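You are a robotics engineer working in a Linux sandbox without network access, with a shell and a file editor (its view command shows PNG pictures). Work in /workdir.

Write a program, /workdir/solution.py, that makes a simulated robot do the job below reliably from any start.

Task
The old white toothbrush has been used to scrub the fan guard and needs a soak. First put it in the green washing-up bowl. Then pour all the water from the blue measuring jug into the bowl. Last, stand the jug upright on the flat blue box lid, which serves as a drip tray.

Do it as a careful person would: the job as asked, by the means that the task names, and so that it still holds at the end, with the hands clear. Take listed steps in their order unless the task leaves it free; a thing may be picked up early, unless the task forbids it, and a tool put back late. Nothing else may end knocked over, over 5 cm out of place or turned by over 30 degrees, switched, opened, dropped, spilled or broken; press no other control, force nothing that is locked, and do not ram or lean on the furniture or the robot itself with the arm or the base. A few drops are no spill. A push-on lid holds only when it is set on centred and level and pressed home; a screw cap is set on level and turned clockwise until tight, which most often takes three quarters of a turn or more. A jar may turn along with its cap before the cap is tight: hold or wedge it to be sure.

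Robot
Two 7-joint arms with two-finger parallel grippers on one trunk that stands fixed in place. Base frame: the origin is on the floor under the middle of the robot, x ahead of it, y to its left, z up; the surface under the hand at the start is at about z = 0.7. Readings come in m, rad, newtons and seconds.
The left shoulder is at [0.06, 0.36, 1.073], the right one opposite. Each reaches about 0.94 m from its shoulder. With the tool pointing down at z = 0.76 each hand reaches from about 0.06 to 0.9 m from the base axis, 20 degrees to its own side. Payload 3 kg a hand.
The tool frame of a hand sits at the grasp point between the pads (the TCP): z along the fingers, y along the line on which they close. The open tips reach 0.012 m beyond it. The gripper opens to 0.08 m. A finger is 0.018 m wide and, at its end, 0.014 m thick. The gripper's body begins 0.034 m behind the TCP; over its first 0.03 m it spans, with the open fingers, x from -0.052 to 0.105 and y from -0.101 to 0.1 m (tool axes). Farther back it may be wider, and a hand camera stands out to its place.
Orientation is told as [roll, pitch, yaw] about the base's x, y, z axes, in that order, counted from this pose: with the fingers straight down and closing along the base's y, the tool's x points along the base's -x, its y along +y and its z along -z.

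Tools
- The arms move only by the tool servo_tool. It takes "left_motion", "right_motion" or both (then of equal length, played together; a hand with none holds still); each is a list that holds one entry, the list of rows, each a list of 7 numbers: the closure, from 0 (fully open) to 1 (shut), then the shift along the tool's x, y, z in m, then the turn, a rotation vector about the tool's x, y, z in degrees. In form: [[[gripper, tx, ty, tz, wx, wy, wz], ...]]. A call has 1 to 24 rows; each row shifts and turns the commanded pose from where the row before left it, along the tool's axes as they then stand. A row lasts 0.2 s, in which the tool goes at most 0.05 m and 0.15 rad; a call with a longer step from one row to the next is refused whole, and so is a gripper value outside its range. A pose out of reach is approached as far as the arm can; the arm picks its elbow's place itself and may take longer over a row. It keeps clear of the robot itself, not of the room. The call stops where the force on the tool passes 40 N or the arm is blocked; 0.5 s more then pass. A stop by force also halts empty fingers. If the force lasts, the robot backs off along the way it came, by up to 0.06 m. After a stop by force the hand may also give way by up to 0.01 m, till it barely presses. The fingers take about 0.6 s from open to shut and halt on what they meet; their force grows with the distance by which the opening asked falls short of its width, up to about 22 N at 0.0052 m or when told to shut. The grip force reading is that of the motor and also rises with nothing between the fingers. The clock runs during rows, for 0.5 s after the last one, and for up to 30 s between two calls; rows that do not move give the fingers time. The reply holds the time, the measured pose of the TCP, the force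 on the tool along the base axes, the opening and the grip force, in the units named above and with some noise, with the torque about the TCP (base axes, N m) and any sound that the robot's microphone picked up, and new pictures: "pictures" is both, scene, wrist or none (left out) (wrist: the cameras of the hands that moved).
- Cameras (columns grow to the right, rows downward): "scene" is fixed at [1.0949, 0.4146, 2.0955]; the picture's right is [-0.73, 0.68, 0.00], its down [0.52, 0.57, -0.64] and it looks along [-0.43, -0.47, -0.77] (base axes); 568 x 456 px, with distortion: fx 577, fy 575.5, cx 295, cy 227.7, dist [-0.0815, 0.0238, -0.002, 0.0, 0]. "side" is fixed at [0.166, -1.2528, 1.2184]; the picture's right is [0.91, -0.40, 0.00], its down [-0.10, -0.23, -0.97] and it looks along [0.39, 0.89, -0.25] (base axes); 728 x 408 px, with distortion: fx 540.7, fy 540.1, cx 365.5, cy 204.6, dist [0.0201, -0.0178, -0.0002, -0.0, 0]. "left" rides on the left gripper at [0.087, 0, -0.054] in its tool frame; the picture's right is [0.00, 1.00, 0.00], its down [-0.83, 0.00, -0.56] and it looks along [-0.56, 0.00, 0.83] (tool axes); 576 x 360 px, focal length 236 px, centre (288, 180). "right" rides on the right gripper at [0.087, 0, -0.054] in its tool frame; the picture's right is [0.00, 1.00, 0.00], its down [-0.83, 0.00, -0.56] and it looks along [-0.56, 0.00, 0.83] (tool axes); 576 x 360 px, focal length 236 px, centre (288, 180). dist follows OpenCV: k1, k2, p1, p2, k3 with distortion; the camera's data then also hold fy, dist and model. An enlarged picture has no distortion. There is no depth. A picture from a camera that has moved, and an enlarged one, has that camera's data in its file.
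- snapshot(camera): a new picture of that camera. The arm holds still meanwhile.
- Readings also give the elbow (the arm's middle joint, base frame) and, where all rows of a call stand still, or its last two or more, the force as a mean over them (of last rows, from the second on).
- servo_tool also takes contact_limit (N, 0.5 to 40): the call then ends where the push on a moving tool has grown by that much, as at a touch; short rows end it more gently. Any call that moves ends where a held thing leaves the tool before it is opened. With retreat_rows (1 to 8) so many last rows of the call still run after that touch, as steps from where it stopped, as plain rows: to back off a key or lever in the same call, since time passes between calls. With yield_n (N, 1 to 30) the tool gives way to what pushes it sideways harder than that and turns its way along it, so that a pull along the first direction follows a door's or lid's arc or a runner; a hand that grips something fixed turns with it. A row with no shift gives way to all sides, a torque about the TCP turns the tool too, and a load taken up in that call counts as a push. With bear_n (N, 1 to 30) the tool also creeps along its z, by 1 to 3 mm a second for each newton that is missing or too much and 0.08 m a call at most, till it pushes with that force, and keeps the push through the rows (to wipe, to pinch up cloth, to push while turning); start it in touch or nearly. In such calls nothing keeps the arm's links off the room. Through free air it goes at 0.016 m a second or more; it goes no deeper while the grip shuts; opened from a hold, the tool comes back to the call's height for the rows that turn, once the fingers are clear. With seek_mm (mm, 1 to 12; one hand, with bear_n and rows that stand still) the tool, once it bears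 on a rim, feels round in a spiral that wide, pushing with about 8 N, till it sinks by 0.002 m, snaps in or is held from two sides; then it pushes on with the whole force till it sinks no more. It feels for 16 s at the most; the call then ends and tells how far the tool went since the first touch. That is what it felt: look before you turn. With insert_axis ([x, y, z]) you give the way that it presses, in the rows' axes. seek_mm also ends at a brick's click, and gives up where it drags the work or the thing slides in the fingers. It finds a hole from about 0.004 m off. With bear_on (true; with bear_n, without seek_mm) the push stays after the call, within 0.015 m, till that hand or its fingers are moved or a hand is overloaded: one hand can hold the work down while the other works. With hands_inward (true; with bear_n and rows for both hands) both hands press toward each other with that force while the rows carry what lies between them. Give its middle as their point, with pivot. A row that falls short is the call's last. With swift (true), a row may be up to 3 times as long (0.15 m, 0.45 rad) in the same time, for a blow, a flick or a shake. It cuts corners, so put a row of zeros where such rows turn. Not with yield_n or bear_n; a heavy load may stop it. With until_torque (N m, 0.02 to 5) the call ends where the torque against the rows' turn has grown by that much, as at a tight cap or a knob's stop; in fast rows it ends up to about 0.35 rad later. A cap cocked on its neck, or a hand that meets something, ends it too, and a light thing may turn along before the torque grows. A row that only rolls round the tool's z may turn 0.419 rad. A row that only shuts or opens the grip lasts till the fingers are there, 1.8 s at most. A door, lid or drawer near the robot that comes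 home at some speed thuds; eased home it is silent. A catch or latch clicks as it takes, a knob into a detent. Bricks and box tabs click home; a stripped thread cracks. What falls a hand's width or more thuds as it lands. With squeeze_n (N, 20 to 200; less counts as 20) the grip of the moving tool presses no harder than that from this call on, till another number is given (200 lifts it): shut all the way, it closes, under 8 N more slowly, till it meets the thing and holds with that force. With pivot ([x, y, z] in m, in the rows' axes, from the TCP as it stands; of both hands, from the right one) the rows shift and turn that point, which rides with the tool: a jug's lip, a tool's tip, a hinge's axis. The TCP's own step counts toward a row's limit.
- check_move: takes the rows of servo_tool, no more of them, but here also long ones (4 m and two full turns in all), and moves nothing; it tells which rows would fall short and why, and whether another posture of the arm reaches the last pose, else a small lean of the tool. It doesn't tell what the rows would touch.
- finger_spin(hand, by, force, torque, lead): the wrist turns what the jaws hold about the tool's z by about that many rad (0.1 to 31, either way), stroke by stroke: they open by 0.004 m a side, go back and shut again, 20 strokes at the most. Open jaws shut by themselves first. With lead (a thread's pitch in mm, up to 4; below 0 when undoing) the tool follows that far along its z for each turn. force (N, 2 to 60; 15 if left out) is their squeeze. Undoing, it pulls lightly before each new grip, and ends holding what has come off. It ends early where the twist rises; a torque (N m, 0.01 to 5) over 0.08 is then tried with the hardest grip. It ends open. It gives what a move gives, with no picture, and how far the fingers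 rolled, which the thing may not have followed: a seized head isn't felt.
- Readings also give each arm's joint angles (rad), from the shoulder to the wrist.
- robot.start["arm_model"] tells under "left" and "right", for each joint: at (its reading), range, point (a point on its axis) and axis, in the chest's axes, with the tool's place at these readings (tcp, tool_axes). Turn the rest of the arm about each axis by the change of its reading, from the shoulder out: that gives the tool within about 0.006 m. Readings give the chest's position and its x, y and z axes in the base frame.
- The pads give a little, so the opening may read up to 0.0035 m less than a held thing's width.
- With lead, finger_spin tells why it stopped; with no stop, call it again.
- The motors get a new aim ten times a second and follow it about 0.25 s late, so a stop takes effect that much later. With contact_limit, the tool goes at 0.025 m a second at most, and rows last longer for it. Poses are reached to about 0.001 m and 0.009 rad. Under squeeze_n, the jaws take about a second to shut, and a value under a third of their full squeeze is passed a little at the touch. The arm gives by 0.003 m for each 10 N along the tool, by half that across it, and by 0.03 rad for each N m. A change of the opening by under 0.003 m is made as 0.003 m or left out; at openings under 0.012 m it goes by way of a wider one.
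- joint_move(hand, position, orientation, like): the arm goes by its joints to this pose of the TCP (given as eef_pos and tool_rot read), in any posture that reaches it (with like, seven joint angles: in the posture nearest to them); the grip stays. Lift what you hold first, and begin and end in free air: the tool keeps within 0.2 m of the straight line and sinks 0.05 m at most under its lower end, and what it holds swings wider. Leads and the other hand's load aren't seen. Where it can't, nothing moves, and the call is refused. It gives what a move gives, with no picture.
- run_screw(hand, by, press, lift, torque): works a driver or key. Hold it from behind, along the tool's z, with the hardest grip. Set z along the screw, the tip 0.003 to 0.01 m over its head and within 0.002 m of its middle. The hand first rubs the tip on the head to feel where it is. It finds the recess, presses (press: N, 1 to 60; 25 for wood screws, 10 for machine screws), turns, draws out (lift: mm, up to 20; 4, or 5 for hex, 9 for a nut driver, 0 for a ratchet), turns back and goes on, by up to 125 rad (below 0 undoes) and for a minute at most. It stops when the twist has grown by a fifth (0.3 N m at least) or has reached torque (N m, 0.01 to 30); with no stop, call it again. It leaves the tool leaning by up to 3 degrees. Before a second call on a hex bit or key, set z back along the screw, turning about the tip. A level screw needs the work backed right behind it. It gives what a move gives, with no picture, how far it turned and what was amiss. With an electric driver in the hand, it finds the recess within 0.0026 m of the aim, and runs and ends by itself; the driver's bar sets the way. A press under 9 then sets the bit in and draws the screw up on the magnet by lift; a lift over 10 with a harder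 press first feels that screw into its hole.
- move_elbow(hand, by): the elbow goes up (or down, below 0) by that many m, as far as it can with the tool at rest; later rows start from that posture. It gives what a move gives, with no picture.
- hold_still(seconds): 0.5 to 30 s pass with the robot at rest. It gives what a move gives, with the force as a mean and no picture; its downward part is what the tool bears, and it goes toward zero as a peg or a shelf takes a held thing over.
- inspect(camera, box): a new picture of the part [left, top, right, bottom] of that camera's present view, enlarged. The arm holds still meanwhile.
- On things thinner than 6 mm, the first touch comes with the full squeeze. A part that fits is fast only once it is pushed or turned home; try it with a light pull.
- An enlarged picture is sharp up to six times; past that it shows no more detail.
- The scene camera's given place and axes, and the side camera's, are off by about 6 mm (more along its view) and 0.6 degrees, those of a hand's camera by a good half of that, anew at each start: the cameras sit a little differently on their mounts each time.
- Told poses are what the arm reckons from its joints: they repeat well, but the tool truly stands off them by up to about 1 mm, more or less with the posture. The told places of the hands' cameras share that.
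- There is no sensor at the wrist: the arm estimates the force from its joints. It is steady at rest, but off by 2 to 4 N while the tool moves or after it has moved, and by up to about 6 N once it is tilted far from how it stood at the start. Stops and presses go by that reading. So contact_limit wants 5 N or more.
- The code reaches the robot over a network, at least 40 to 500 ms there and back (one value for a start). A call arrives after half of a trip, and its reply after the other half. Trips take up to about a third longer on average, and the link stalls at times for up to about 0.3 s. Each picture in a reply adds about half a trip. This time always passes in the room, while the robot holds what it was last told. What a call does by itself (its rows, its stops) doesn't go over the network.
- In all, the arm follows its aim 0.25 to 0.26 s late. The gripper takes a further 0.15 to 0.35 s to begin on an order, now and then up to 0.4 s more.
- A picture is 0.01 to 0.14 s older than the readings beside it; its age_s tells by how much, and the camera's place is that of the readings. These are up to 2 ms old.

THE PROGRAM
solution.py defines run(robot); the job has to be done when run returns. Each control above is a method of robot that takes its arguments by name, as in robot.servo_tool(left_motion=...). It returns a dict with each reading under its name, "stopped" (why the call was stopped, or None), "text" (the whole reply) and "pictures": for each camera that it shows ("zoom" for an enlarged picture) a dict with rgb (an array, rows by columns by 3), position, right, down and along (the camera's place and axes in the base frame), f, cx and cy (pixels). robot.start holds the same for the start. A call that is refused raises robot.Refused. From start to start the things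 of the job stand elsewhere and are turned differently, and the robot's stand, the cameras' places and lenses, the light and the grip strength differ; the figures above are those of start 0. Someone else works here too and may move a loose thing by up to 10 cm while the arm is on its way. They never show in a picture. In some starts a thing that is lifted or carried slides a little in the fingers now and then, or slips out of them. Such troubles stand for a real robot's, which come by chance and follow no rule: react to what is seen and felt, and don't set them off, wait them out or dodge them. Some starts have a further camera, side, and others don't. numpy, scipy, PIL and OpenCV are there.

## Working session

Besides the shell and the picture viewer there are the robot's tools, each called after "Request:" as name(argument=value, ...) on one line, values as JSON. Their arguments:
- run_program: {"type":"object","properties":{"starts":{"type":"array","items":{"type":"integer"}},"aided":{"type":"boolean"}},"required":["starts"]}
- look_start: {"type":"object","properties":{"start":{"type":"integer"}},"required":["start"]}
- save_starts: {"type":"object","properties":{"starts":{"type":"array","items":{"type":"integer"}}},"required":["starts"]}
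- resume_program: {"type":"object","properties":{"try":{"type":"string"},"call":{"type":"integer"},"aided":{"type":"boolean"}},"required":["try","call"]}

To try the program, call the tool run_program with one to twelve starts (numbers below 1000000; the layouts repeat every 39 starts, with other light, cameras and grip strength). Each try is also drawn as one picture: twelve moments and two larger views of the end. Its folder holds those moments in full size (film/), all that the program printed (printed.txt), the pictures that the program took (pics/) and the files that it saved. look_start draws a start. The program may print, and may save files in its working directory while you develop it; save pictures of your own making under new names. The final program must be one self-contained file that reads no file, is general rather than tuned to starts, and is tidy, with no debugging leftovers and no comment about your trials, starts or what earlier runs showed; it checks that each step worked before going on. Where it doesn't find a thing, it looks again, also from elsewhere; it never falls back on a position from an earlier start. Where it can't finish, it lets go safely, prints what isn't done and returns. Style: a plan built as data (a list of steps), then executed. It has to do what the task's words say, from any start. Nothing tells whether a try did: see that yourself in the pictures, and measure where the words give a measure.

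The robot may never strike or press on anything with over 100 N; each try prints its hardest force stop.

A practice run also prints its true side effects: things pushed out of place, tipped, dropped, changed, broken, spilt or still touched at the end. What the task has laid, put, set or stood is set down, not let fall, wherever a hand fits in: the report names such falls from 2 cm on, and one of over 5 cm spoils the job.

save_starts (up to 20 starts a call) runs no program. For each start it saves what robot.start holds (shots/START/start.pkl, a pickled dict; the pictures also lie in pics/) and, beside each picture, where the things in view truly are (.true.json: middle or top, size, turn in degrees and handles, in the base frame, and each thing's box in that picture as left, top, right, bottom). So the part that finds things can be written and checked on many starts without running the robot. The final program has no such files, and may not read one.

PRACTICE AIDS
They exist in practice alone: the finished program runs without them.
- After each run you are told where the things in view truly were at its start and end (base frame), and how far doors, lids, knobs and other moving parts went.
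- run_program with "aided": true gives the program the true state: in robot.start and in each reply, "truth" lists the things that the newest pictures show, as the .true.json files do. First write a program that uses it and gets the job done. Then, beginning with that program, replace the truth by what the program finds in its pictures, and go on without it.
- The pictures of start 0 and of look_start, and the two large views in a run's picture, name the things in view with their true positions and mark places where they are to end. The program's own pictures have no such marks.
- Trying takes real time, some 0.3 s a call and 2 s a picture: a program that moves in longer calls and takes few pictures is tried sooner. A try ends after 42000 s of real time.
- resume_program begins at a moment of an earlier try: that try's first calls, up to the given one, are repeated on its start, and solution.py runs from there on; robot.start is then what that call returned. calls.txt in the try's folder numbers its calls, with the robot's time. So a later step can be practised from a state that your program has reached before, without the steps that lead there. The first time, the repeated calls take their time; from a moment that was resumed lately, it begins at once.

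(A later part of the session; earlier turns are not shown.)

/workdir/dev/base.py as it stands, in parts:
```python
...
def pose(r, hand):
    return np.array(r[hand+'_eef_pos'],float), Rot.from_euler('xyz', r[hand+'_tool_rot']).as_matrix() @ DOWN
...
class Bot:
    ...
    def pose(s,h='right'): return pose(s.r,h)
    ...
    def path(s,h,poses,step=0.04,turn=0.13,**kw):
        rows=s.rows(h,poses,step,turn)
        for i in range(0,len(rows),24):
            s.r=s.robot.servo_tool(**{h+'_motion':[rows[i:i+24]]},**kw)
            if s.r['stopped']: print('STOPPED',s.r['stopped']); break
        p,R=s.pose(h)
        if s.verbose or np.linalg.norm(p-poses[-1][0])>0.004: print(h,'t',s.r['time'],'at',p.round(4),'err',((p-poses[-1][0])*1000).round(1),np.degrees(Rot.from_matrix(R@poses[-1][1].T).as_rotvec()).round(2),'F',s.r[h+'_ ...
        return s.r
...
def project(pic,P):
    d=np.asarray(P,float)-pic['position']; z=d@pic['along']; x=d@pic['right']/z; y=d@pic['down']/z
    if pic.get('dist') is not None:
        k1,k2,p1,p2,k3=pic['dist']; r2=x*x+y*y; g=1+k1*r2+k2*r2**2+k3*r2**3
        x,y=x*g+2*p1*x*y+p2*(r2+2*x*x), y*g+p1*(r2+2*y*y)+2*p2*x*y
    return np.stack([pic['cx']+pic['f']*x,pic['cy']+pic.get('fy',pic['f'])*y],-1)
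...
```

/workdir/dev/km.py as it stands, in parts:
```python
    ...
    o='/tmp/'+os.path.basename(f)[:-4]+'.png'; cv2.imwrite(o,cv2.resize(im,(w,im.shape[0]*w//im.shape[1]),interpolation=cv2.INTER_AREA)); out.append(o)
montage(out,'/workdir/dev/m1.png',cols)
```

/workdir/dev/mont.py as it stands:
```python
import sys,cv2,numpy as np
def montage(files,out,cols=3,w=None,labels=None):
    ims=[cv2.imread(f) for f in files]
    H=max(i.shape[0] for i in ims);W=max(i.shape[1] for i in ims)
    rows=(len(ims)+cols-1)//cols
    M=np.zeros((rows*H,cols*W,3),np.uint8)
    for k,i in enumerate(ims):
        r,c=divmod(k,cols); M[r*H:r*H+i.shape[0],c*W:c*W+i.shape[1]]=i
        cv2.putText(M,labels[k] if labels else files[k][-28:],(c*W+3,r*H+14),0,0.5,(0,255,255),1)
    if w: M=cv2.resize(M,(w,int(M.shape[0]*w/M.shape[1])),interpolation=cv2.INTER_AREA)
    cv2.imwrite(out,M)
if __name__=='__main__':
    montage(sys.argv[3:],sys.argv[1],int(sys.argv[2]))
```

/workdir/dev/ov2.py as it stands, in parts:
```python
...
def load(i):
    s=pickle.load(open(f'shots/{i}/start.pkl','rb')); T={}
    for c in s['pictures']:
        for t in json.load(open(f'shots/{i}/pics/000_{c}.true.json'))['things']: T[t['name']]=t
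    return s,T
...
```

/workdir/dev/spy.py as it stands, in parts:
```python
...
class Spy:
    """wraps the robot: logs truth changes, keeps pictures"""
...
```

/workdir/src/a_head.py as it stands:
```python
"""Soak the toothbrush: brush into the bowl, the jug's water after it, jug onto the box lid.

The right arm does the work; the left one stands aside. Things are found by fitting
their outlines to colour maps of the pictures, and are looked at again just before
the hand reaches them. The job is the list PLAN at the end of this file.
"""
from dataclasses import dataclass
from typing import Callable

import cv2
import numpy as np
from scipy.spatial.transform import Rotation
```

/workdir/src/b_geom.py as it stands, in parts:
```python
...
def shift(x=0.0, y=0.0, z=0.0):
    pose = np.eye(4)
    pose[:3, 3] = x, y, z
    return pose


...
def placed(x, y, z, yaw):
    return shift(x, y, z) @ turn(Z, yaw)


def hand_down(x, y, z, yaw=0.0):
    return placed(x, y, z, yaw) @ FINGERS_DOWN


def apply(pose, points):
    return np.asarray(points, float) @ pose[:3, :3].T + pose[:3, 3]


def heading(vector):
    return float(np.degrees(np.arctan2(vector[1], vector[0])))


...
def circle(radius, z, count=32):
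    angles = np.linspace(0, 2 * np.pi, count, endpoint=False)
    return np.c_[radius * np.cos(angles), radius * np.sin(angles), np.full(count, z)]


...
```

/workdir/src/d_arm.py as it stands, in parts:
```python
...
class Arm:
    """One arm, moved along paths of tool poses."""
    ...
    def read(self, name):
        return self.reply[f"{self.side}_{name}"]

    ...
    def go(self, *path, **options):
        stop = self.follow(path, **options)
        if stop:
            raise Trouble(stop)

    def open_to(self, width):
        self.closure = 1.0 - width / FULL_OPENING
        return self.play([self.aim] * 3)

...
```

Request:
run_program(starts=[4,5,8,11,12,13,15,16,21,22], aided=true)

```text
start 4: the program ran to its end; ended at 145 s after 64 calls; force stops 0; side effects: none; picture: runs/014_start4/film.png
truly, at the start (base frame, m): old toothbrush middle [0.748, -0.392, 0.963], turned -85.0 degrees; washing up bowl middle [0.42, -0.58, 0.775], turned -90.0 degrees; measuring jug middle [0.546, -0.24, 0.772], turned -21.0 degrees; box lid middle [0.344, 0.086, 0.712], turned -94.0 degrees
truly, at the end (base frame, m): old toothbrush middle [0.445, -0.556, 0.719], turned -36.0 degrees; washing up bowl middle [0.42, -0.58, 0.775], turned -90.0 degrees; measuring jug middle [0.344, 0.073, 0.792], turned -77.0 degrees; box lid middle [0.344, 0.086, 0.712], turned -94.0 degrees
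truly, parts that move: motor shaft turns from 0 (shut) to 360 (open) degrees: 0 at the start, 0 to 0 on the way, 0 at the end; right leg of the lap table turns from 0 (shut) to 97 (open) degrees: -0 at the start, -0 to -0 on the way, -0 at the end; fifth rim clip of the small front guard turns from 0 (shut) to 70 (open) degrees: 70 at the start, 70 to 70 on the way, 70 at the end
tb grip 0.0113 0.0113 43.7
floor 0.7189 [0.42, -0.562, 0.718] 0
jug grasp -30 90 39 -34 gap 0.053 0.0046 0.0038 43.8 -5.9
over tilt 1 1 dc [ 1. -1. -0.] 0.0038 -6.4
poured tilt 110 110 dc [ 2. -2.  1.] 0.0038 -0.3
back tilt 1 1 dc [ 1. -1. -1.] 0.0029 1.3
lid tilt 1 0 dc [-0. -2.  1.] 0.0029 0.4
down 0.7186 0

start 5: the program ran to its end; ended at 118 s after 64 calls; force stops 0; side effects: none; picture: runs/014_start5/film.png
truly, at the start (base frame, m): old toothbrush middle [0.748, -0.392, 0.963], turned -85.0 degrees; washing up bowl middle [0.42, -0.58, 0.775], turned -90.0 degrees; measuring jug middle [0.453, -0.296, 0.772], turned -160.0 degrees; box lid middle [0.393, 0.088, 0.712], turned -64.0 degrees
truly, at the end (base frame, m): old toothbrush middle [0.441, -0.556, 0.719], turned -49.0 degrees; washing up bowl middle [0.42, -0.58, 0.775], turned -90.0 degrees; measuring jug middle [0.381, 0.079, 0.792], turned -138.0 degrees; box lid middle [0.393, 0.088, 0.712], turned -64.0 degrees
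truly, parts that move: motor shaft turns from 0 (shut) to 360 (open) degrees: 0 at the start, 0 to 0 on the way, 0 at the end; right leg of the lap table turns from 0 (shut) to 97 (open) degrees: -0 at the start, -0 to -0 on the way, -0 at the end; fifth rim clip of the small front guard turns from 0 (shut) to 70 (open) degrees: 70 at the start, 70 to 70 on the way, 70 at the end
tb grip 0.0115 0.0115 33.1
floor 0.7178 [0.42, -0.561, 0.718] 0
jug grasp -30 -90 80 146 gap 0.189 0.0041 0.0036 32.9 -6.7
over tilt 1 0 dc [ 2. -2. -2.] 0.0036 -6.8
poured tilt 110 110 dc [-0. -1. -1.] 0.0034 -3.0
back tilt 0 0 dc [ 1. -3. -2.] 0.0034 -1.8
lid tilt 0 0 dc [ 1. -2. -1.] 0.0034 -3.3
down 0.7209 0

start 8: the program crashed; ended at 43 s after 26 calls; force stops 1, the hardest at 64 N; side effects: bowl is still touched; picture: runs/014_start8/film.png
truly, at the start (base frame, m): old toothbrush middle [0.798, -0.392, 0.963], turned -85.0 degrees; washing up bowl middle [0.462, -0.53, 0.775], turned 87.0 degrees; measuring jug middle [0.438, -0.217, 0.772], turned 57.0 degrees; box lid middle [0.439, 0.178, 0.712], turned 115.0 degrees
truly, at the end (base frame, m): old toothbrush middle [0.662, -0.545, 0.706], turned -83.0 degrees; washing up bowl middle [0.463, -0.53, 0.775], turned 87.0 degrees; measuring jug middle [0.438, -0.217, 0.772], turned 57.0 degrees; box lid middle [0.439, 0.178, 0.712], turned 115.0 degrees; black phone middle [0.862, -0.64, 0.704], turned -110.0 degrees; fourth rim clip of the large front guard middle [0.992, -0.585, 0.788], turned to 70.0 degrees (shut 0.0, open 70.0); right leg of the lap table middle [0.968, -0.446, 0.766], turned to -0.0 degrees (shut 0.0, open 97.0); old speaker cabinet middle [0.721, -0.939, 0.97], turned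 -92.0 degrees; motor shaft middle [0.952, -0.353, 1.02], turned to 0.0 degrees (shut 0.0, open 360.0)
truly, parts that move: motor shaft turns from 0 (shut) to 360 (open) degrees: 0 at the start, 0 to 0 on the way, 0 at the end; right leg of the lap table turns from 0 (shut) to 97 (open) degrees: -0 at the start, -0 to -0 on the way, -0 at the end; fourth rim clip of the large front guard turns from 0 (shut) to 70 (open) degrees: 70 at the start, 70 to 70 on the way, 70 at the end
  STOP tblift 27.2 stopped in row 12 (right hand): the held thing left the tool; the commanded pose is now the measured [0.8001, -0.419, 1.0352]
  MOVED tblift hold_still 28.4 old toothbrush [0.769, -0.407, 0.952] -74.0 -> [0.662, -0.545, 0.706] -83.0 90 hand [0.8001, -0.419, 1.0353]
tb grip 0.0115 0.0 24.4
  STOP tb100 43.3 stopped in row 4 (right hand): the force on the tool passed its limit at 64 N (the readings are from [0.6718, -0.5741, 0.8125]
Traceback (most recent call last):
  File "solution.py", line 202, in run
    A.go(shift(-h*0.25 if lean else 0,0,h)@G); look('tb%d'%(h*1000))
    ~~~~^^^^^^^^^^^^^^^^^^^^^^^^^^^^^^^^^^^^^
  File "solution.py", line 151, in go
    raise Trouble(stop)
<run_path>.Trouble: stopped in row 4 (right hand): the force on the tool passed its limit at 64 N (the readings are from after the stop); the commanded pose is now the measured one

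start 11: the program ran to its end; ended at 134 s after 65 calls; force stops 0; side effects: none; picture: runs/014_start11/film.png
truly, at the start (base frame, m): old toothbrush middle [0.748, -0.442, 0.963], turned -85.0 degrees; washing up bowl middle [0.42, -0.63, 0.775], turned -90.0 degrees; measuring jug middle [0.602, -0.313, 0.772], turned 92.0 degrees; box lid middle [0.386, 0.232, 0.712], turned 83.0 degrees
truly, at the end (base frame, m): old toothbrush middle [0.43, -0.61, 0.719], turned -71.0 degrees; washing up bowl middle [0.42, -0.63, 0.775], turned -90.0 degrees; measuring jug middle [0.379, 0.222, 0.792], turned -137.0 degrees; box lid middle [0.386, 0.232, 0.712], turned 83.0 degrees
truly, parts that move: motor shaft turns from 0 (shut) to 360 (open) degrees: 0 at the start, 0 to 0 on the way, 0 at the end; right leg of the lap table turns from 0 (shut) to 97 (open) degrees: -0 at the start, -0 to -0 on the way, -0 at the end; left leg of the lap table turns from 0 (shut) to 97 (open) degrees: -0 at the start, -0 to -0 on the way, -0 at the end; fifth rim clip of the small front guard turns from 0 (shut) to 70 (open) degrees: 70 at the start, 70 to 70 on the way, 70 at the end; fourth rim clip of the small front guard turns from 0 (shut) to 70 (open) degrees: 70 at the start, 70 to 70 on the way, 70 at the end
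tb grip 0.0114 0.0114 45.2
floor 0.7169 [0.42, -0.612, 0.718] 0
jug grasp -30 -90 -28 146 gap -0.010 0.0034 0.003 45.1 -5.2
over tilt 1 0 dc [ 1. -1. -0.] 0.003 -4.9
poured tilt 110 110 dc [ 1. -1. -1.] 0.003 2.4
back tilt 0 0 dc [ 1. -1. -1.] 0.003 -0.5
lid tilt 0 0 dc [ 1.  0. -2.] 0.003 0.6
down 0.7214 0

start 12: the program ran to its end; ended at 123 s after 65 calls; force stops 0; side effects: none; picture: runs/014_start12/film.png
truly, at the start (base frame, m): old toothbrush middle [0.848, -0.441, 0.963], turned -85.0 degrees; washing up bowl middle [0.52, -0.63, 0.775], turned -90.0 degrees; measuring jug middle [0.475, -0.317, 0.772], turned 36.0 degrees; box lid middle [0.548, 0.075, 0.712], turned 81.0 degrees; fifth rim clip of the small front guard middle [0.805, 0.096, 0.779], turned to 70.0 degrees (shut 0.0, open 70.0)
truly, at the end (base frame, m): old toothbrush middle [0.534, -0.603, 0.719], turned -50.0 degrees; washing up bowl middle [0.52, -0.63, 0.775], turned -90.0 degrees; measuring jug middle [0.55, 0.061, 0.792], turned -79.0 degrees; box lid middle [0.548, 0.075, 0.712], turned 81.0 degrees; fifth rim clip of the small front guard middle [0.805, 0.096, 0.779], turned to 70.0 degrees (shut 0.0, open 70.0)
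truly, parts that move: fifth rim clip of the small front guard turns from 0 (shut) to 70 (open) degrees: 70 at the start, 70 to 70 on the way, 70 at the end; motor shaft turns from 0 (shut) to 360 (open) degrees: 0 at the start, 0 to 0 on the way, -0 at the end; right leg of the lap table turns from 0 (shut) to 97 (open) degrees: -0 at the start, -0 to -0 on the way, -0 at the end; fourth rim clip of the large front guard turns from 0 (shut) to 70 (open) degrees: 70 at the start, 70 to 70 on the way, 70 at the end; fourth rim clip of the small front guard turns from 0 (shut) to 70 (open) degrees: 70 at the start, 70 to 70 on the way, 70 at the end
tb grip 0.0114 0.0114 40.1
floor 0.7213 [0.521, -0.615, 0.718] 0
jug grasp -30 90 96 -34 gap 0.181 0.0042 0.0037 39.7 -7.1
over tilt 1 0 dc [ 1. -2. -1.] 0.0037 -6.8
poured tilt 110 110 dc [ 1. -2. -0.] 0.0035 -0.3
back tilt 1 1 dc [ 1. -2.  0.] 0.0035 0.3
lid tilt 1 0 dc [ 1. -2. -1.] 0.0035 -1.2
down 0.7202 0

start 13: the program ran to its end; ended at 137 s after 64 calls; force stops 0; side effects: none; picture: runs/014_start13/film.png
truly, at the start (base frame, m): old toothbrush middle [0.848, -0.392, 0.963], turned -85.0 degrees; washing up bowl middle [0.561, -0.555, 0.775], turned -175.0 degrees; measuring jug middle [0.667, -0.223, 0.772], turned -45.0 degrees; box lid middle [0.563, 0.209, 0.712], turned -87.0 degrees
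truly, at the end (base frame, m): old toothbrush middle [0.584, -0.562, 0.719], turned -165.0 degrees; washing up bowl middle [0.561, -0.555, 0.775], turned -175.0 degrees; measuring jug middle [0.565, 0.194, 0.792], turned -77.0 degrees; box lid middle [0.563, 0.209, 0.712], turned -87.0 degrees; fifth rim clip of the small front guard middle [0.806, 0.146, 0.779], turned to 70.0 degrees (shut 0.0, open 70.0); fourth rim clip of the small front guard middle [0.797, 0.377, 0.779], turned to 70.0 degrees (shut 0.0, open 70.0)
truly, parts that move: motor shaft turns from 0 (shut) to 360 (open) degrees: 0 at the start, 0 to 0 on the way, -0 at the end; right leg of the lap table turns from 0 (shut) to 97 (open) degrees: -0 at the start, -0 to -0 on the way, -0 at the end; fifth rim clip of the small front guard turns from 0 (shut) to 70 (open) degrees: 70 at the start, 70 to 70 on the way, 70 at the end; left leg of the lap table turns from 0 (shut) to 97 (open) degrees: -0 at the start, -0 to -0 on the way, -0 at the end; fourth rim clip of the small front guard turns from 0 (shut) to 70 (open) degrees: 70 at the start, 70 to 70 on the way, 70 at the end
tb grip 0.0118 0.0118 21.8
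floor 0.7207 [0.581, -0.554, 0.718] 0
jug grasp -30 90 15 -34 gap 0.083 0.0046 0.004 22.0 -6.4
over tilt 1 1 dc [ 2. -1.  2.] 0.004 -6.8
poured tilt 110 110 dc [ 1. -2.  2.] 0.0038 -2.8
back tilt 1 1 dc [ 1. -1.  2.] 0.0038 -2.2
lid tilt 1 1 dc [ 1. -1.  1.] 0.003 -1.3
down 0.7184 0

start 15: the program ran to its end; ended at 157 s after 91 calls; force stops 0; side effects: none; picture: runs/014_start15/film.png
truly, at the start (base frame, m): old toothbrush middle [0.798, -0.491, 0.963], turned -85.0 degrees; washing up bowl middle [0.47, -0.68, 0.775], turned -90.0 degrees; measuring jug middle [0.455, -0.383, 0.772], turned -164.0 degrees; box lid middle [0.423, -0.041, 0.712], turned -179.0 degrees
truly, at the end (base frame, m): old toothbrush middle [0.487, -0.66, 0.719], turned -59.0 degrees; washing up bowl middle [0.47, -0.68, 0.775], turned -90.0 degrees; measuring jug middle [0.41, -0.05, 0.792], turned -136.0 degrees; box lid middle [0.423, -0.041, 0.712], turned -179.0 degrees
truly, parts that move: motor shaft turns from 0 (shut) to 360 (open) degrees: 0 at the start, 0 to 0 on the way, 0 at the end; right leg of the lap table turns from 0 (shut) to 97 (open) degrees: -0 at the start, -0 to -0 on the way, -0 at the end; fifth rim clip of the small front guard turns from 0 (shut) to 70 (open) degrees: 70 at the start, 70 to 70 on the way, 70 at the end
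  STOP tblift 25.0 stopped in row 7 (right hand): the held thing left the tool; the commanded pose is now the measured  [0.8004, -0.518, 1.0015]
tb grip 0.0115 0.0 30.2
tb grip 0.0115 0.0115 40.3
floor 0.7174 [0.47, -0.664, 0.718] 0
  STOP juglift 87.5 stopped in row 11 (right hand): the held thing left the tool; the commanded pose is now the measured [0.4138, -0.3656, 0.8901]
jug grasp -30 -90 76 146 gap 0.234 0.004 0.0 27.5 2.5
jug grasp -30 -90 80 146 gap 0.256 0.0043 0.0037 39.8 -4.3
over tilt 1 0 dc [ 1. -2. -3.] 0.0031 -4.2
poured tilt 110 110 dc [ 1. -1. -2.] 0.0028 0.8
back tilt 0 0 dc [ 1. -1. -2.] 0.0028 0.6
lid tilt 0 0 dc [ 1. -1. -2.] 0.0028 0.6
down 0.7216 0

start 16: the program ran to its end; ended at 135 s after 80 calls; force stops 0; side effects: none; picture: runs/014_start16/film.png
truly, at the start (base frame, m): old toothbrush middle [0.848, -0.491, 0.963], turned -85.0 degrees; washing up bowl middle [0.52, -0.68, 0.775], turned -90.0 degrees; measuring jug middle [0.53, -0.409, 0.772], turned 167.0 degrees; box lid middle [0.484, -0.025, 0.712], turned 119.0 degrees
truly, at the end (base frame, m): old toothbrush middle [0.527, -0.661, 0.719], turned -82.0 degrees; washing up bowl middle [0.52, -0.68, 0.775], turned -90.0 degrees; measuring jug middle [0.472, -0.034, 0.792], turned -136.0 degrees; box lid middle [0.484, -0.025, 0.712], turned 119.0 degrees
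truly, parts that move: motor shaft turns from 0 (shut) to 360 (open) degrees: 0 at the start, 0 to 0 on the way, 0 at the end; right leg of the lap table turns from 0 (shut) to 97 (open) degrees: -0 at the start, -0 to -0 on the way, -0 at the end; fifth rim clip of the small front guard turns from 0 (shut) to 70 (open) degrees: 70 at the start, 70 to 70 on the way, 70 at the end
  STOP tblift 23.8 stopped in row 7 (right hand): the held thing left the tool; the commanded pose is now the measured  [0.8425, -0.5192, 1.0067]
tb grip 0.0115 0.0 16.0
tb grip 0.0115 0.0115 20.9
floor 0.7212 [0.521, -0.661, 0.718] 0
jug grasp -30 -90 47 146 gap 0.211 0.0046 0.0038 20.7 -7.1
over tilt 3 0 dc [ 3. -3. -5.] 0.0035 -6.6
poured tilt 110 110 dc [ 1. -1. -3.] 0.0028 -2.6
back tilt 1 0 dc [ 1. -1. -3.] 0.0028 -1.8
lid tilt 0 0 dc [ 1. -1. -3.] 0.0028 -1.6
down 0.7222 0

start 21: the program ran to its end; ended at 138 s after 65 calls; force stops 0; side effects: none; picture: runs/014_start21/film.png
truly, at the start (base frame, m): old toothbrush middle [0.798, -0.442, 0.963], turned -85.0 degrees; washing up bowl middle [0.47, -0.63, 0.775], turned -90.0 degrees; measuring jug middle [0.348, -0.327, 0.772], turned 161.0 degrees; box lid middle [0.425, 0.052, 0.712], turned 173.0 degrees
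truly, at the end (base frame, m): old toothbrush middle [0.476, -0.601, 0.719], turned -74.0 degrees; washing up bowl middle [0.47, -0.63, 0.775], turned -90.0 degrees; measuring jug middle [0.416, 0.043, 0.792], turned -137.0 degrees; box lid middle [0.425, 0.052, 0.712], turned 173.0 degrees
truly, parts that move: motor shaft turns from 0 (shut) to 360 (open) degrees: 0 at the start, 0 to 0 on the way, 0 at the end; right leg of the lap table turns from 0 (shut) to 97 (open) degrees: -0 at the start, -0 to -0 on the way, -0 at the end; fifth rim clip of the small front guard turns from 0 (shut) to 70 (open) degrees: 70 at the start, 70 to 70 on the way, 70 at the end
tb grip 0.0116 0.0116 32.9
floor 0.7175 [0.47, -0.613, 0.718] 0
jug grasp -30 -90 41 146 gap 0.343 0.0037 0.003 33.1 -8.8
over tilt 1 0 dc [ 2. -2. -2.] 0.003 -6.7
poured tilt 110 110 dc [ 0. -1. -1.] 0.0029 0.5
back tilt 1 0 dc [ 2. -2. -1.] 0.0029 -2.1
lid tilt 1 0 dc [ 1. -1. -0.] 0.0029 -1.1
down 0.7205 0

start 22: the program ran to its end; ended at 131 s after 64 calls; force stops 0; side effects: none; picture: runs/014_start22/film.png
truly, at the start (base frame, m): old toothbrush middle [0.848, -0.492, 0.963], turned -85.0 degrees; washing up bowl middle [0.478, -0.628, 0.775], turned -172.0 degrees; measuring jug middle [0.721, -0.326, 0.772], turned -146.0 degrees; box lid middle [0.484, 0.08, 0.712], turned 168.0 degrees
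truly, at the end (base frame, m): old toothbrush middle [0.503, -0.637, 0.719], turned -147.0 degrees; washing up bowl middle [0.478, -0.628, 0.775], turned -172.0 degrees; measuring jug middle [0.472, 0.07, 0.792], turned -138.0 degrees; box lid middle [0.484, 0.08, 0.712], turned 168.0 degrees
truly, parts that move: motor shaft turns from 0 (shut) to 360 (open) degrees: 0 at the start, 0 to 0 on the way, -0 at the end; right leg of the lap table turns from 0 (shut) to 97 (open) degrees: -0 at the start, -0 to -0 on the way, -0 at the end; fourth rim clip of the large front guard turns from 0 (shut) to 70 (open) degrees: 70 at the start, 70 to 70 on the way, 70 at the end; fifth rim clip of the small front guard turns from 0 (shut) to 70 (open) degrees: 70 at the start, 70 to 70 on the way, 70 at the end; left leg of the lap table turns from 0 (shut) to 97 (open) degrees: -0 at the start, -0 to -0 on the way, -0 at the end
tb grip 0.0112 0.0112 42.7
floor 0.7217 [0.498, -0.624, 0.718] 0
jug grasp -30 -90 94 146 gap 0.022 0.0038 0.0034 43.3 -6.9
over tilt 1 0 dc [ 2. -1. -2.] 0.0034 -6.8
poured tilt 110 110 dc [ 1. -2. -0.] 0.0032 1.0
back tilt 1 0 dc [ 1. -1. -2.] 0.0032 0.2
lid tilt 1 0 dc [ 1. -1. -2.] 0.0032 0.3
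down 0.7210 0
```

```bash
cd /workdir; ls runs/014_start8 runs/014_start8/film; cat > dev/e11.py <<'E'
def run(robot):
    robot=Spy(robot)
    L=Arm(robot,'left'); A=Arm(robot,'right')
    L.go(hand_down(0.35,0.6,1.2))
    pic=robot.start['pictures']['side']
    p=np.array([0.42,-0.40,1.05]); d=p-pic['position']; a=heading(d)
    for yaw,w in ((a,0.034),(a,0.08),(a,0.0),(a-90,0.034)):
        A.go(hand_down(*p,yaw)); A.open_to(w)
        c=p+[0,0,0.13]-pic['position']; z=c@pic['along']; u=pic['cx']+pic['f']*(c@pic['right'])/z; v=pic['cy']+pic['f']*(c@pic['down'])/z
        robot.tag='hand'; robot.inspect(camera='side',box=[int(u-160),int(v-115),int(u+160),int(v+115)])
E
cat src/a_head.py src/b_geom.py src/d_arm.py dev/spy.py dev/e11.py > solution.py
```

```text
runs/014_start8:
calls.txt
film
film.png
k00_overview_right.pkl
k01_overview_left.pkl
k02_overview_scene.pkl
k03_tbsearch_right.pkl
k04_tb100_right.pkl
k05_tb40_right.pkl
k06_tbheld_right.pkl
k07_tbsearch_right.pkl
k08_tbsearch_scene.pkl
k09_tb100_right.pkl
pics
printed.txt
solution.py

runs/014_start8/film:
00_0s.png
01_7s.png
02_8s.png
03_8s.png
04_15s.png
05_21s.png
06_27s.png
07_33s.png
08_37s.png
09_37s.png
10_43s.png
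11_43s.png
```

Request:
run_program(starts=[0], aided=true)

```text
start 0: the program crashed; ended at 10 s after 4 calls; force stops 0; side effects: none; picture: runs/015_start0/film.png
truly, at the start (base frame, m): old toothbrush middle [0.848, -0.442, 0.963], turned -85.0 degrees; washing up bowl middle [0.52, -0.63, 0.775], turned -90.0 degrees; measuring jug middle [0.643, -0.306, 0.772], turned 131.0 degrees; box lid middle [0.477, 0.035, 0.712], turned 92.0 degrees
truly, at the end (base frame, m): old toothbrush middle [0.848, -0.442, 0.963], turned -85.0 degrees; washing up bowl middle [0.52, -0.63, 0.775], turned -90.0 degrees; measuring jug middle [0.643, -0.306, 0.772], turned 131.0 degrees; box lid middle [0.477, 0.035, 0.712], turned 92.0 degrees
Traceback (most recent call last):
  File "solution.py", line 191, in run
    robot.tag='hand'; robot.inspect(camera='side',box=[int(u-160),int(v-115),int(u+160),int(v+115)])
                      ~~~~~~~~~~~~~^^^^^^^^^^^^^^^^^^^^^^^^^^^^^^^^^^^^^^^^^^^^^^^^^^^^^^^^^^^^^^^^^
  File "solution.py", line 180, in g
    r=f(**kw); s.note(r,name); return r
Refused: -25 is not a number from 0 to 408
```

View /workdir/runs/014_start8/film.png

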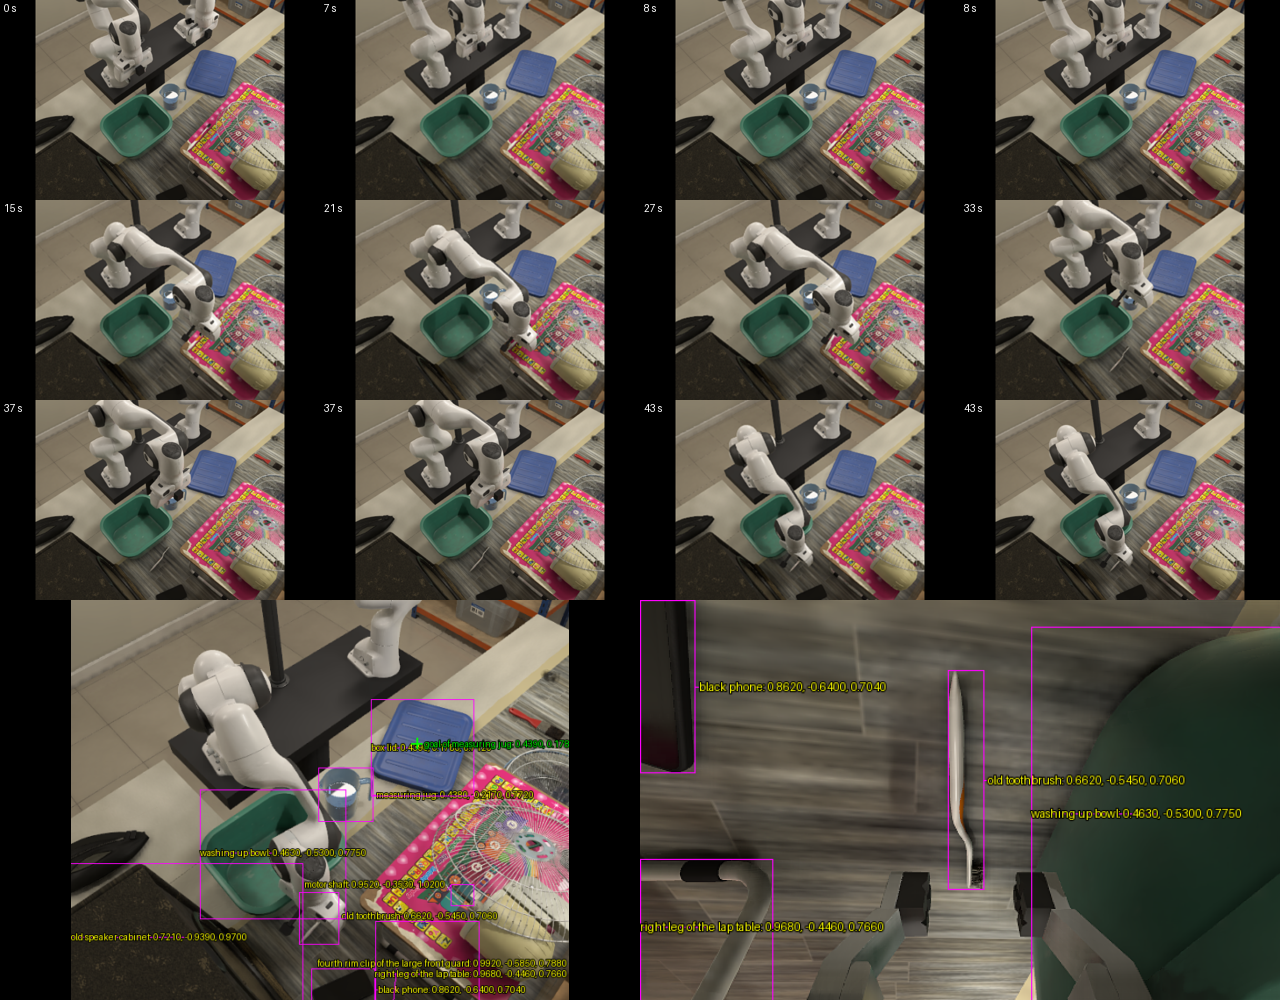

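```bash
cd /workdir; sed -i 's/\[0.42,-0.40,1.05\]/[0.42,-0.55,0.95]/; s/box=\[int(u-160),int(v-115),int(u+160),int(v+115)\]/box=[max(0,int(u-200)),max(0,int(v-140)),min(728,int(u+200)),min(408,int(v+140))]/' dev/e11.py
cat src/a_head.py src/b_geom.py src/d_arm.py dev/spy.py dev/e11.py > solution.py
```

```text
(no output)
```

Request:
run_program(starts=[0], aided=true)

```text
start 0: the program ran to its end; ended at 23 s after 13 calls; force stops 0; side effects: none; picture: runs/016_start0/film.png
truly, at the start (base frame, m): old toothbrush middle [0.848, -0.442, 0.963], turned -85.0 degrees; washing up bowl middle [0.52, -0.63, 0.775], turned -90.0 degrees; measuring jug middle [0.643, -0.306, 0.772], turned 131.0 degrees; box lid middle [0.477, 0.035, 0.712], turned 92.0 degrees
truly, at the end (base frame, m): old toothbrush middle [0.848, -0.442, 0.963], turned -85.0 degrees; washing up bowl middle [0.52, -0.63, 0.775], turned -90.0 degrees; measuring jug middle [0.643, -0.306, 0.772], turned 131.0 degrees; box lid middle [0.477, 0.035, 0.712], turned 92.0 degrees
```

```bash
cd /workdir; cat > dev/t.py <<'E'
import sys,glob; sys.path.insert(0,'dev')
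from base import *
from mont import montage
out=[]
for k,f in enumerate(sorted(glob.glob('runs/016_start0/k*.pkl'))):
    d=pickle.load(open(f,'rb')); pic=d['pic']; p,R=pose(d['r'],'right')
    ax=R[:,1] if k<3 else R[:,0]
    s=0.0004; u,v=np.meshgrid(np.arange(-0.14,0.14,s),np.arange(0.30,-0.03,-s))
    P=p+u[...,None]*ax+v[...,None]*(-R[:,2]); uv=project(pic,P).astype(np.float32)
    im=cv2.remap(pic['rgb'][:,:,::-1],uv[...,0],uv[...,1],cv2.INTER_LINEAR); im=((im/255.)**0.7*255).astype(np.uint8)
    for a in range(-12,13,2):
        x=int((a/100+0.14)/s); cv2.line(im,(x,0),(x,im.shape[0]),(0,200,255) if a==0 else (255,120,0),1); cv2.putText(im,str(a),(x+2,30),0,0.45,(0,255,255))
    for a in range(0,30,2):
        y=int((0.30-a/100)/s); cv2.line(im,(0,y),(im.shape[1],y),(0,200,255) if a==0 else (255,120,0),1); cv2.putText(im,str(a),(2,y-2),0,0.45,(0,255,255))
    cv2.imwrite(f'/tmp/h{k}.png',im); out.append(f'/tmp/h{k}.png')
montage(out,'dev/m1.png',2)
E
python dev/t.py
```

```text
(no output)
```

View /workdir/dev/m1.png

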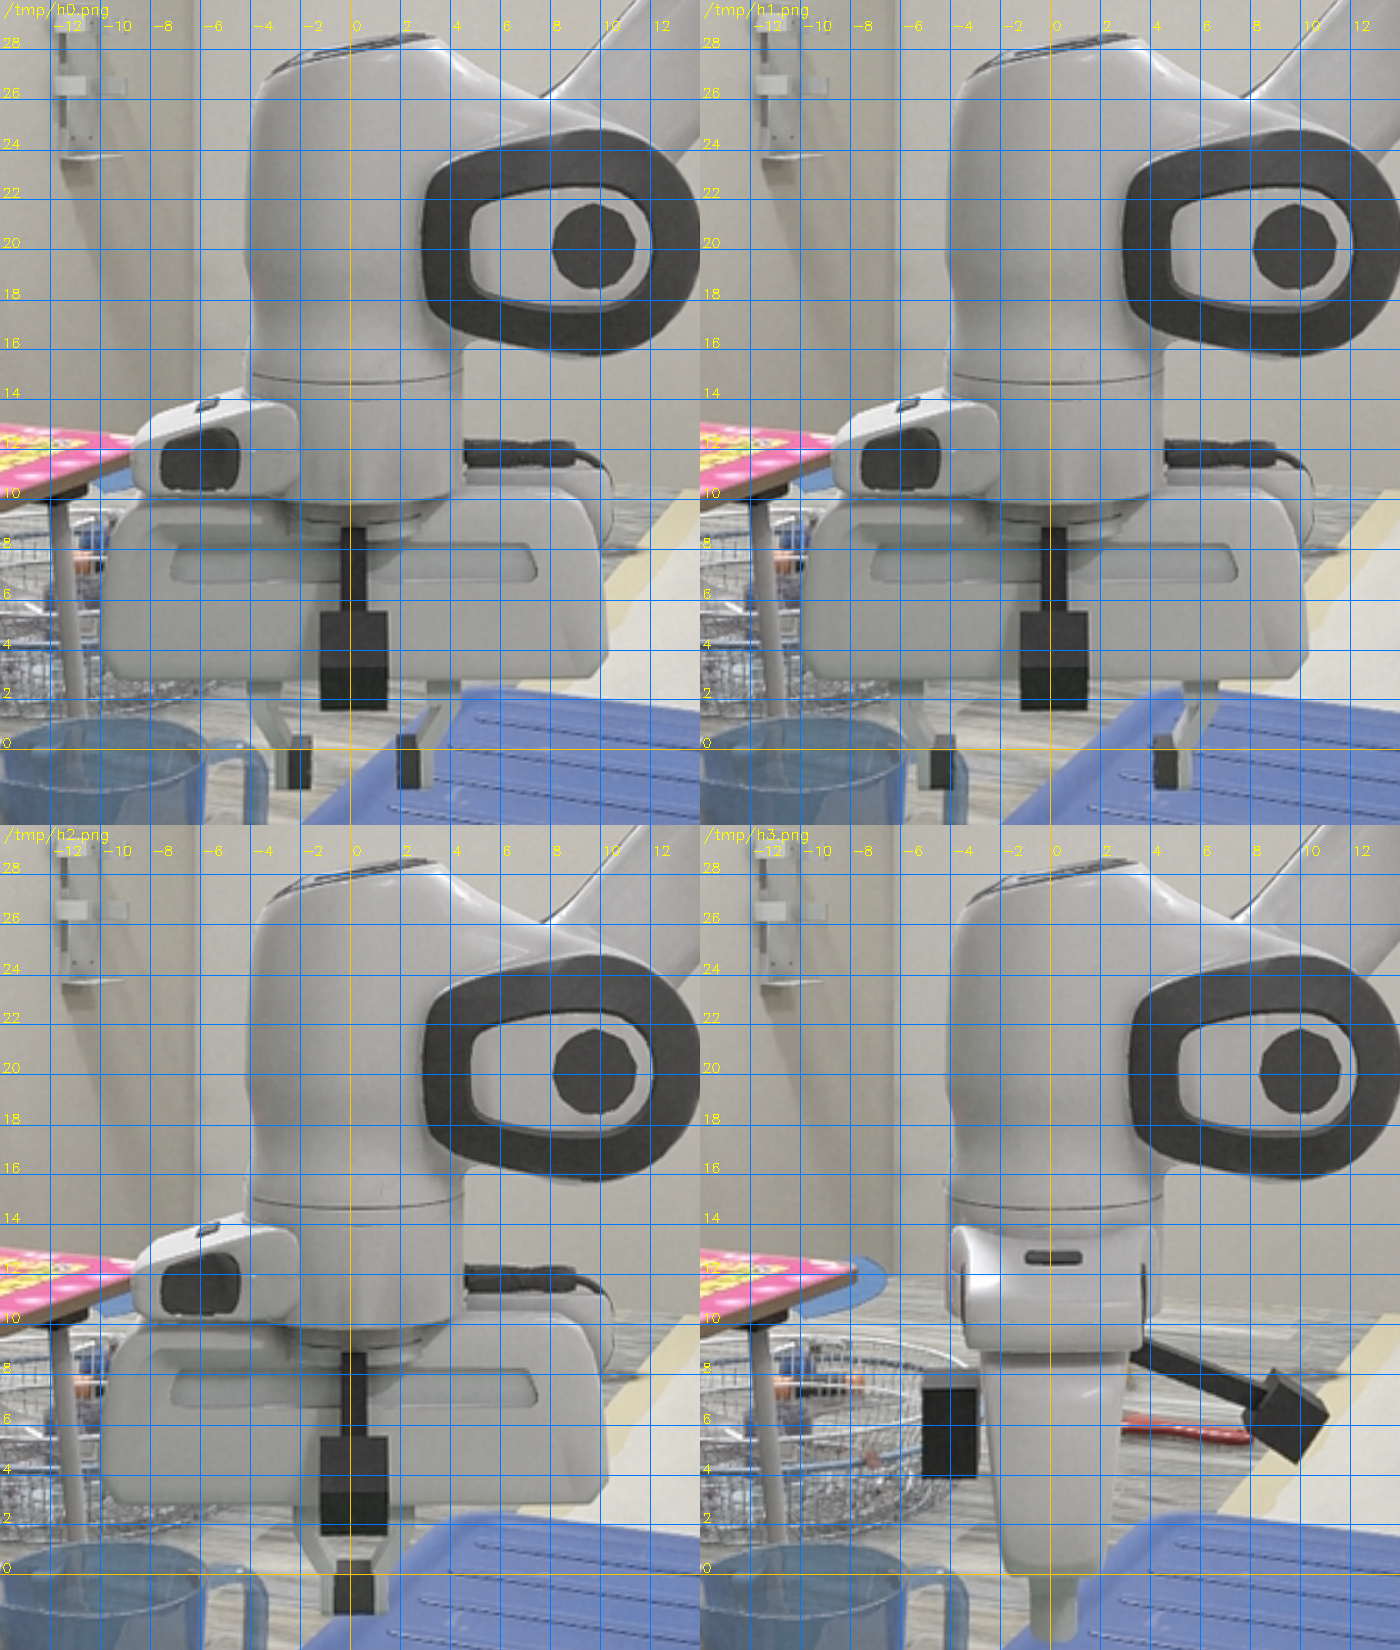

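```bash
cd /workdir; cat > dev/data.py <<'E'
import glob,pickle,os,re
def items(tags=None,cams=('right',),runs='01[134]_*'):
    for d in sorted(glob.glob('/workdir/runs/'+runs)):
        for f in sorted(glob.glob(d+'/k*.pkl')):
            _,tag,cam=os.path.basename(f)[:-4].split('_')
            if (tags is None or re.fullmatch(tags,tag)) and cam in cams:
                x=pickle.load(open(f,'rb')); x.update(tag=tag,cam=cam,run=os.path.basename(d),name=os.path.basename(d)+'/'+os.path.basename(f)[:-4]); yield x
E
cat > dev/t.py <<'E'
import sys; sys.path.insert(0,'dev')
from data import *
from base import project
exec(open('src/a_head.py').read()+open('src/b_geom.py').read())
rng=np.random.default_rng(0)
def samp(L,pic,P):
    uv=project(pic,P).round().astype(int); ok=(uv[:,0]>=0)&(uv[:,0]<L.shape[1])&(uv[:,1]>=0)&(uv[:,1]<245); return L[uv[ok,1],uv[ok,0]]
def disc(r,z,n=400):
    a=rng.uniform(0,7,n); q=r*np.sqrt(rng.uniform(0,1,n)); return np.c_[q*np.cos(a),q*np.sin(a),np.full(n,z)]
for x in items('jugsearch|overview'):
    pic=x['pic']; T=x['T']; L=np.log(cv2.GaussianBlur(pic['rgb'].astype(np.float32),(0,0),1.0)+6)
    C=np.stack([L[...,2]-L[...,0],L[...,2]-L[...,1],L.mean(2)],-1)
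    m=np.median(C.reshape(-1,3),0)
    for _ in range(3):
        sel=(np.abs(C[...,:2]-m[:2]).max(2)<0.15)&(C[...,2]>m[2]-0.5); m=np.median(C[sel],0)
    C=C-m
    F=lambda n:placed(*T[n]['centre'][:2],0.7,T[n]['yaw'])
    s=x['name'][:22].ljust(23)+'m %5.2f %5.2f %3.0f'%(m[0],m[1],np.exp(m[2]))
    for nm,P in (('jug',apply(F('measuring jug')@shift(-.0135),disc(0.05,0.145))),('lid',apply(F('box lid'),disc(0.13,0.02))),('bowl',apply(F('washing up bowl'),disc(0.14,0.15))),('ring',apply(F('measuring jug')@shift(-.0135),circle(0.13,0.1,100)))):
        v=samp(C,pic,P)
        if len(v): q=np.percentile(v,[10,50,90],axis=0); s+=' |%s a %.2f %.2f %.2f b %.2f %.2f %.2f'%(nm,*q[:,0],*q[:,1])
    print(s.replace('0.','.'))
E
python dev/t.py
```

```text
011_start0/k10_jugsear m -.08 -.07 157 |jug a .26 .31 .37 b .14 .17 .20 |lid a .47 .66 .76 b .34 .46 .50 |bowl a .44 .53 .61 b -.12 -.09 -.08 |ring a -.15 -.01 .03 b -.10 -.01 .02
011_start1/k10_jugsear m -.16 -.11 126 |jug a .14 .28 .32 b .07 .15 .17 |lid a .60 .72 .81 b .43 .49 .53 |bowl a .41 .54 .58 b -.12 -.09 -.07 |ring a -.03 .00 .65 b -.03 .00 .45
011_start10/k10_jugsea m -.24 -.15 126 |jug a .21 .30 .35 b .11 .16 .19 |lid a .49 .66 .77 b .35 .46 .52 |bowl a .41 .51 .58 b -.12 -.09 -.08 |ring a -.09 -.03 .00 b -.05 -.02 .01
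011_start14/k10_jugsea m -.17 -.14 141 |jug a .13 .20 .31 b .06 .10 .15 |lid a .45 .65 .77 b .33 .45 .51 |bowl a .43 .52 .58 b -.12 -.09 -.08 |ring a -.04 -.01 .06 b -.03 -.00 .04
011_start3/k10_jugsear m -.18 -.14 150 |jug a .24 .30 .36 b .13 .17 .19 |lid a .70 .77 .80 b .47 .51 .52 |bowl a .39 .50 .56 b -.12 -.10 -.08 |ring a -.11 -.04 .03 b -.06 -.02 .01
011_start7/k10_jugsear m -.17 -.13 119 |jug a .12 .20 .31 b .05 .11 .15 |lid a .59 .73 .82 b .42 .49 .54 |bowl a .46 .52 .60 b -.13 -.09 -.08 |ring a -.09 -.00 .10 b -.08 -.01 .00
013_start2/k00_overvie m -.23 -.15 115 |jug a .24 .30 .34 b .12 .16 .19 |lid a .43 .56 .68 b .31 .40 .47 |bowl a .41 .52 .58 b -.12 -.09 -.08 |ring a -.08 -.01 .52 b -.08 -.02 .34
013_start2/k11_jugsear m -.23 -.15 118 |jug a .25 .31 .36 b .14 .17 .20 |lid a .41 .58 .68 b .31 .41 .47 |bowl a .38 .51 .58 b -.12 -.09 -.07 |ring a -.07 -.01 .50 b -.08 -.02 .34
013_start20/k00_overvi m -.21 -.15 132 |jug a .24 .32 .39 b .14 .17 .21 |lid a .54 .67 .74 b .38 .46 .50 |bowl a .41 .52 .60 b -.11 -.09 -.08 |ring a -.15 -.05 .03 b -.08 -.02 .02
013_start20/k11_jugsea m -.21 -.15 151 |jug a .26 .34 .39 b .14 .18 .21 |lid a .53 .67 .75 b .38 .47 .50 |bowl a .39 .50 .57 b -.12 -.09 -.07 |ring a -.16 -.05 .03 b -.09 -.02 .02
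014_start11/k00_overvi m -.14 -.09 142 |jug a .20 .29 .34 b .11 .17 .19 |lid a .68 .73 .79 b .46 .50 .52 |bowl a .42 .52 .58 b -.11 -.09 -.08 |ring a -.08 -.02 .03 b -.04 -.00 .02
014_start11/k10_jugsea m -.14 -.09 145 |jug a .24 .32 .37 b .13 .18 .20 |lid a .66 .73 .77 b .46 .49 .51 |bowl a .41 .51 .58 b -.11 -.09 -.07 |ring a -.08 -.01 .03 b -.03 -.00 .02
014_start12/k00_overvi m -.11 -.10 163 |jug a .13 .23 .31 b .06 .11 .15 |lid a .48 .64 .76 b .35 .45 .50 |bowl a .43 .53 .59 b -.12 -.09 -.08 |ring a -.03 -.00 .05 b -.03 -.01 .03
014_start12/k10_jugsea m -.11 -.10 154 |jug a .15 .24 .31 b .07 .12 .16 |lid a .48 .66 .78 b .35 .46 .51 |bowl a .44 .52 .59 b -.12 -.09 -.08 |ring a -.04 -.00 .06 b -.04 -.00 .03
014_start13/k00_overvi m -.16 -.13 151 |jug a .24 .33 .37 b .13 .18 .20 |lid a .56 .71 .76 b .40 .48 .50 |bowl a .40 .50 .60 b -.11 -.09 -.08 |ring a -.16 -.07 -.01 b -.12 -.03 .00
014_start13/k10_jugsea m -.16 -.13 158 |jug a .25 .32 .38 b .14 .18 .20 |lid a .57 .72 .76 b .41 .48 .50 |bowl a .38 .52 .59 b -.11 -.09 -.08 |ring a -.14 -.06 .00 b -.10 -.03 .01
014_start15/k00_overvi m -.03 -.03 136 |jug a .13 .22 .32 b .06 .12 .16 |lid a .45 .63 .69 b .33 .43 .47 |bowl a .44 .54 .60 b -.12 -.09 -.08 |ring a -.04 -.00 .05 b -.04 -.00 .03
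014_start15/k15_jugsea m -.03 -.03 129 |jug a .13 .24 .32 b .05 .13 .16 |lid a .47 .63 .71 b .33 .43 .47 |bowl a .45 .52 .60 b -.12 -.09 -.08 |ring a -.04 -.00 .06 b -.06 -.01 .02
014_start16/k00_overvi m -.23 -.16 155 |jug a .19 .29 .32 b .10 .15 .18 |lid a .41 .58 .72 b .30 .41 .49 |bowl a .45 .52 .59 b -.11 -.09 -.08 |ring a -.04 .00 .43 b -.10 -.01 .02
014_start16/k15_jugsea m -.23 -.16 149 |jug a .21 .29 .34 b .11 .15 .19 |lid a .42 .62 .73 b .31 .43 .49 |bowl a .45 .51 .58 b -.12 -.09 -.08 |ring a -.04 -.00 .43 b -.09 -.01 .02
014_start21/k00_overvi m -.16 -.12 137 |jug a .06 .27 .31 b .01 .12 .15 |lid a .55 .68 .74 b .39 .47 .50 |bowl a .43 .53 .59 b -.12 -.09 -.08 |ring a -.19 -.01 .01 b -.15 -.01 .00
014_start21/k10_jugsea m -.15 -.12 144 |jug a .07 .28 .31 b .01 .13 .15 |lid a .57 .69 .75 b .40 .47 .50 |bowl a .41 .52 .58 b -.13 -.10 -.08 |ring a -.18 -.01 .00 b -.14 -.01 -.00
014_start22/k00_overvi m -.23 -.15 145 |jug a .28 .34 .38 b .15 .19 .20 |lid a .60 .70 .75 b .42 .48 .50 |bowl a .40 .53 .60 b -.11 -.10 -.08 |ring a -.14 -.06 .01 b -.08 -.03 .01
014_start22/k10_jugsea m -.23 -.15 147 |jug a .31 .35 .38 b .17 .19 .20 |lid a .63 .72 .77 b .44 .49 .51 |bowl a .39 .51 .59 b -.12 -.10 -.08 |ring a -.15 -.04 .02 b -.08 -.02 .02
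014_start4/k00_overvie m -.15 -.12 153 |jug a .23 .31 .34 b .12 .16 .19 |lid a .66 .70 .75 b .45 .48 .50 |bowl a .40 .53 .59 b -.11 -.09 -.08 |ring a -.10 -.04 .02 b -.06 -.02 .02
014_start4/k10_jugsear m -.15 -.12 137 |jug a .25 .31 .36 b .14 .17 .19 |lid a .67 .73 .78 b .46 .49 .51 |bowl a .40 .52 .58 b -.11 -.09 -.08 |ring a -.10 -.03 .04 b -.06 -.01 .02
014_start5/k00_overvie m -.10 -.09 128 |jug a .19 .27 .31 b .09 .13 .16 |lid a .56 .68 .75 b .39 .46 .49 |bowl a .39 .53 .60 b -.12 -.10 -.08 |ring a -.05 -.01 .31 b -.05 -.01 .02
014_start5/k10_jugsear m -.10 -.09 131 |jug a .21 .28 .31 b .10 .14 .16 |lid a .59 .69 .77 b .41 .46 .50 |bowl a .41 .52 .58 b -.12 -.09 -.08 |ring a -.05 -.00 .30 b -.04 -.01 .03
014_start8/k00_overvie m -.14 -.11 147 |jug a .13 .22 .31 b .05 .12 .15 |lid a .60 .72 .80 b .42 .49 .52 |bowl a .39 .48 .59 b -.11 -.09 -.08 |ring a -.06 .00 .31 b -.05 -.00 .03
```

```bash
cd /workdir; cat > dev/t.py <<'E'
import sys; sys.path.insert(0,'dev')
from data import *
import numpy as np,cv2
from mont import montage
out=[]
for run,tags in (('014_start21','jug200|jug60|jugheld|tipped|done'),('014_start16','jug200|jug60|jugheld|tipped|done')):
  m=None
  for x in items('overview|'+tags,runs=run):
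    pic=x['pic']; L=np.log(cv2.GaussianBlur(pic['rgb'].astype(np.float32),(0,0),1.0)+6)
    C=np.stack([L[...,2]-L[...,0],L[...,2]-L[...,1],L.mean(2)],-1)
    if m is None:
        m=np.median(C.reshape(-1,3),0)
        for _ in range(3):
            sel=(np.abs(C[...,:2]-m[:2]).max(2)<0.15)&(C[...,2]>m[2]-0.5); m=np.median(C[sel],0)
        continue
    C=C-m
    a=cv2.applyColorMap(np.clip((C[...,0]+0.2)/1.0*255,0,255).astype(np.uint8),cv2.COLORMAP_TURBO)
    im=np.vstack([pic['rgb'][:,:,::-1],a]); f=f'/tmp/{len(out)}_{x["tag"]}.png'; cv2.imwrite(f,im); out.append(f)
montage(out,'dev/m1.png',5,2000)
E
python dev/t.py
```

```text
(no output)
```

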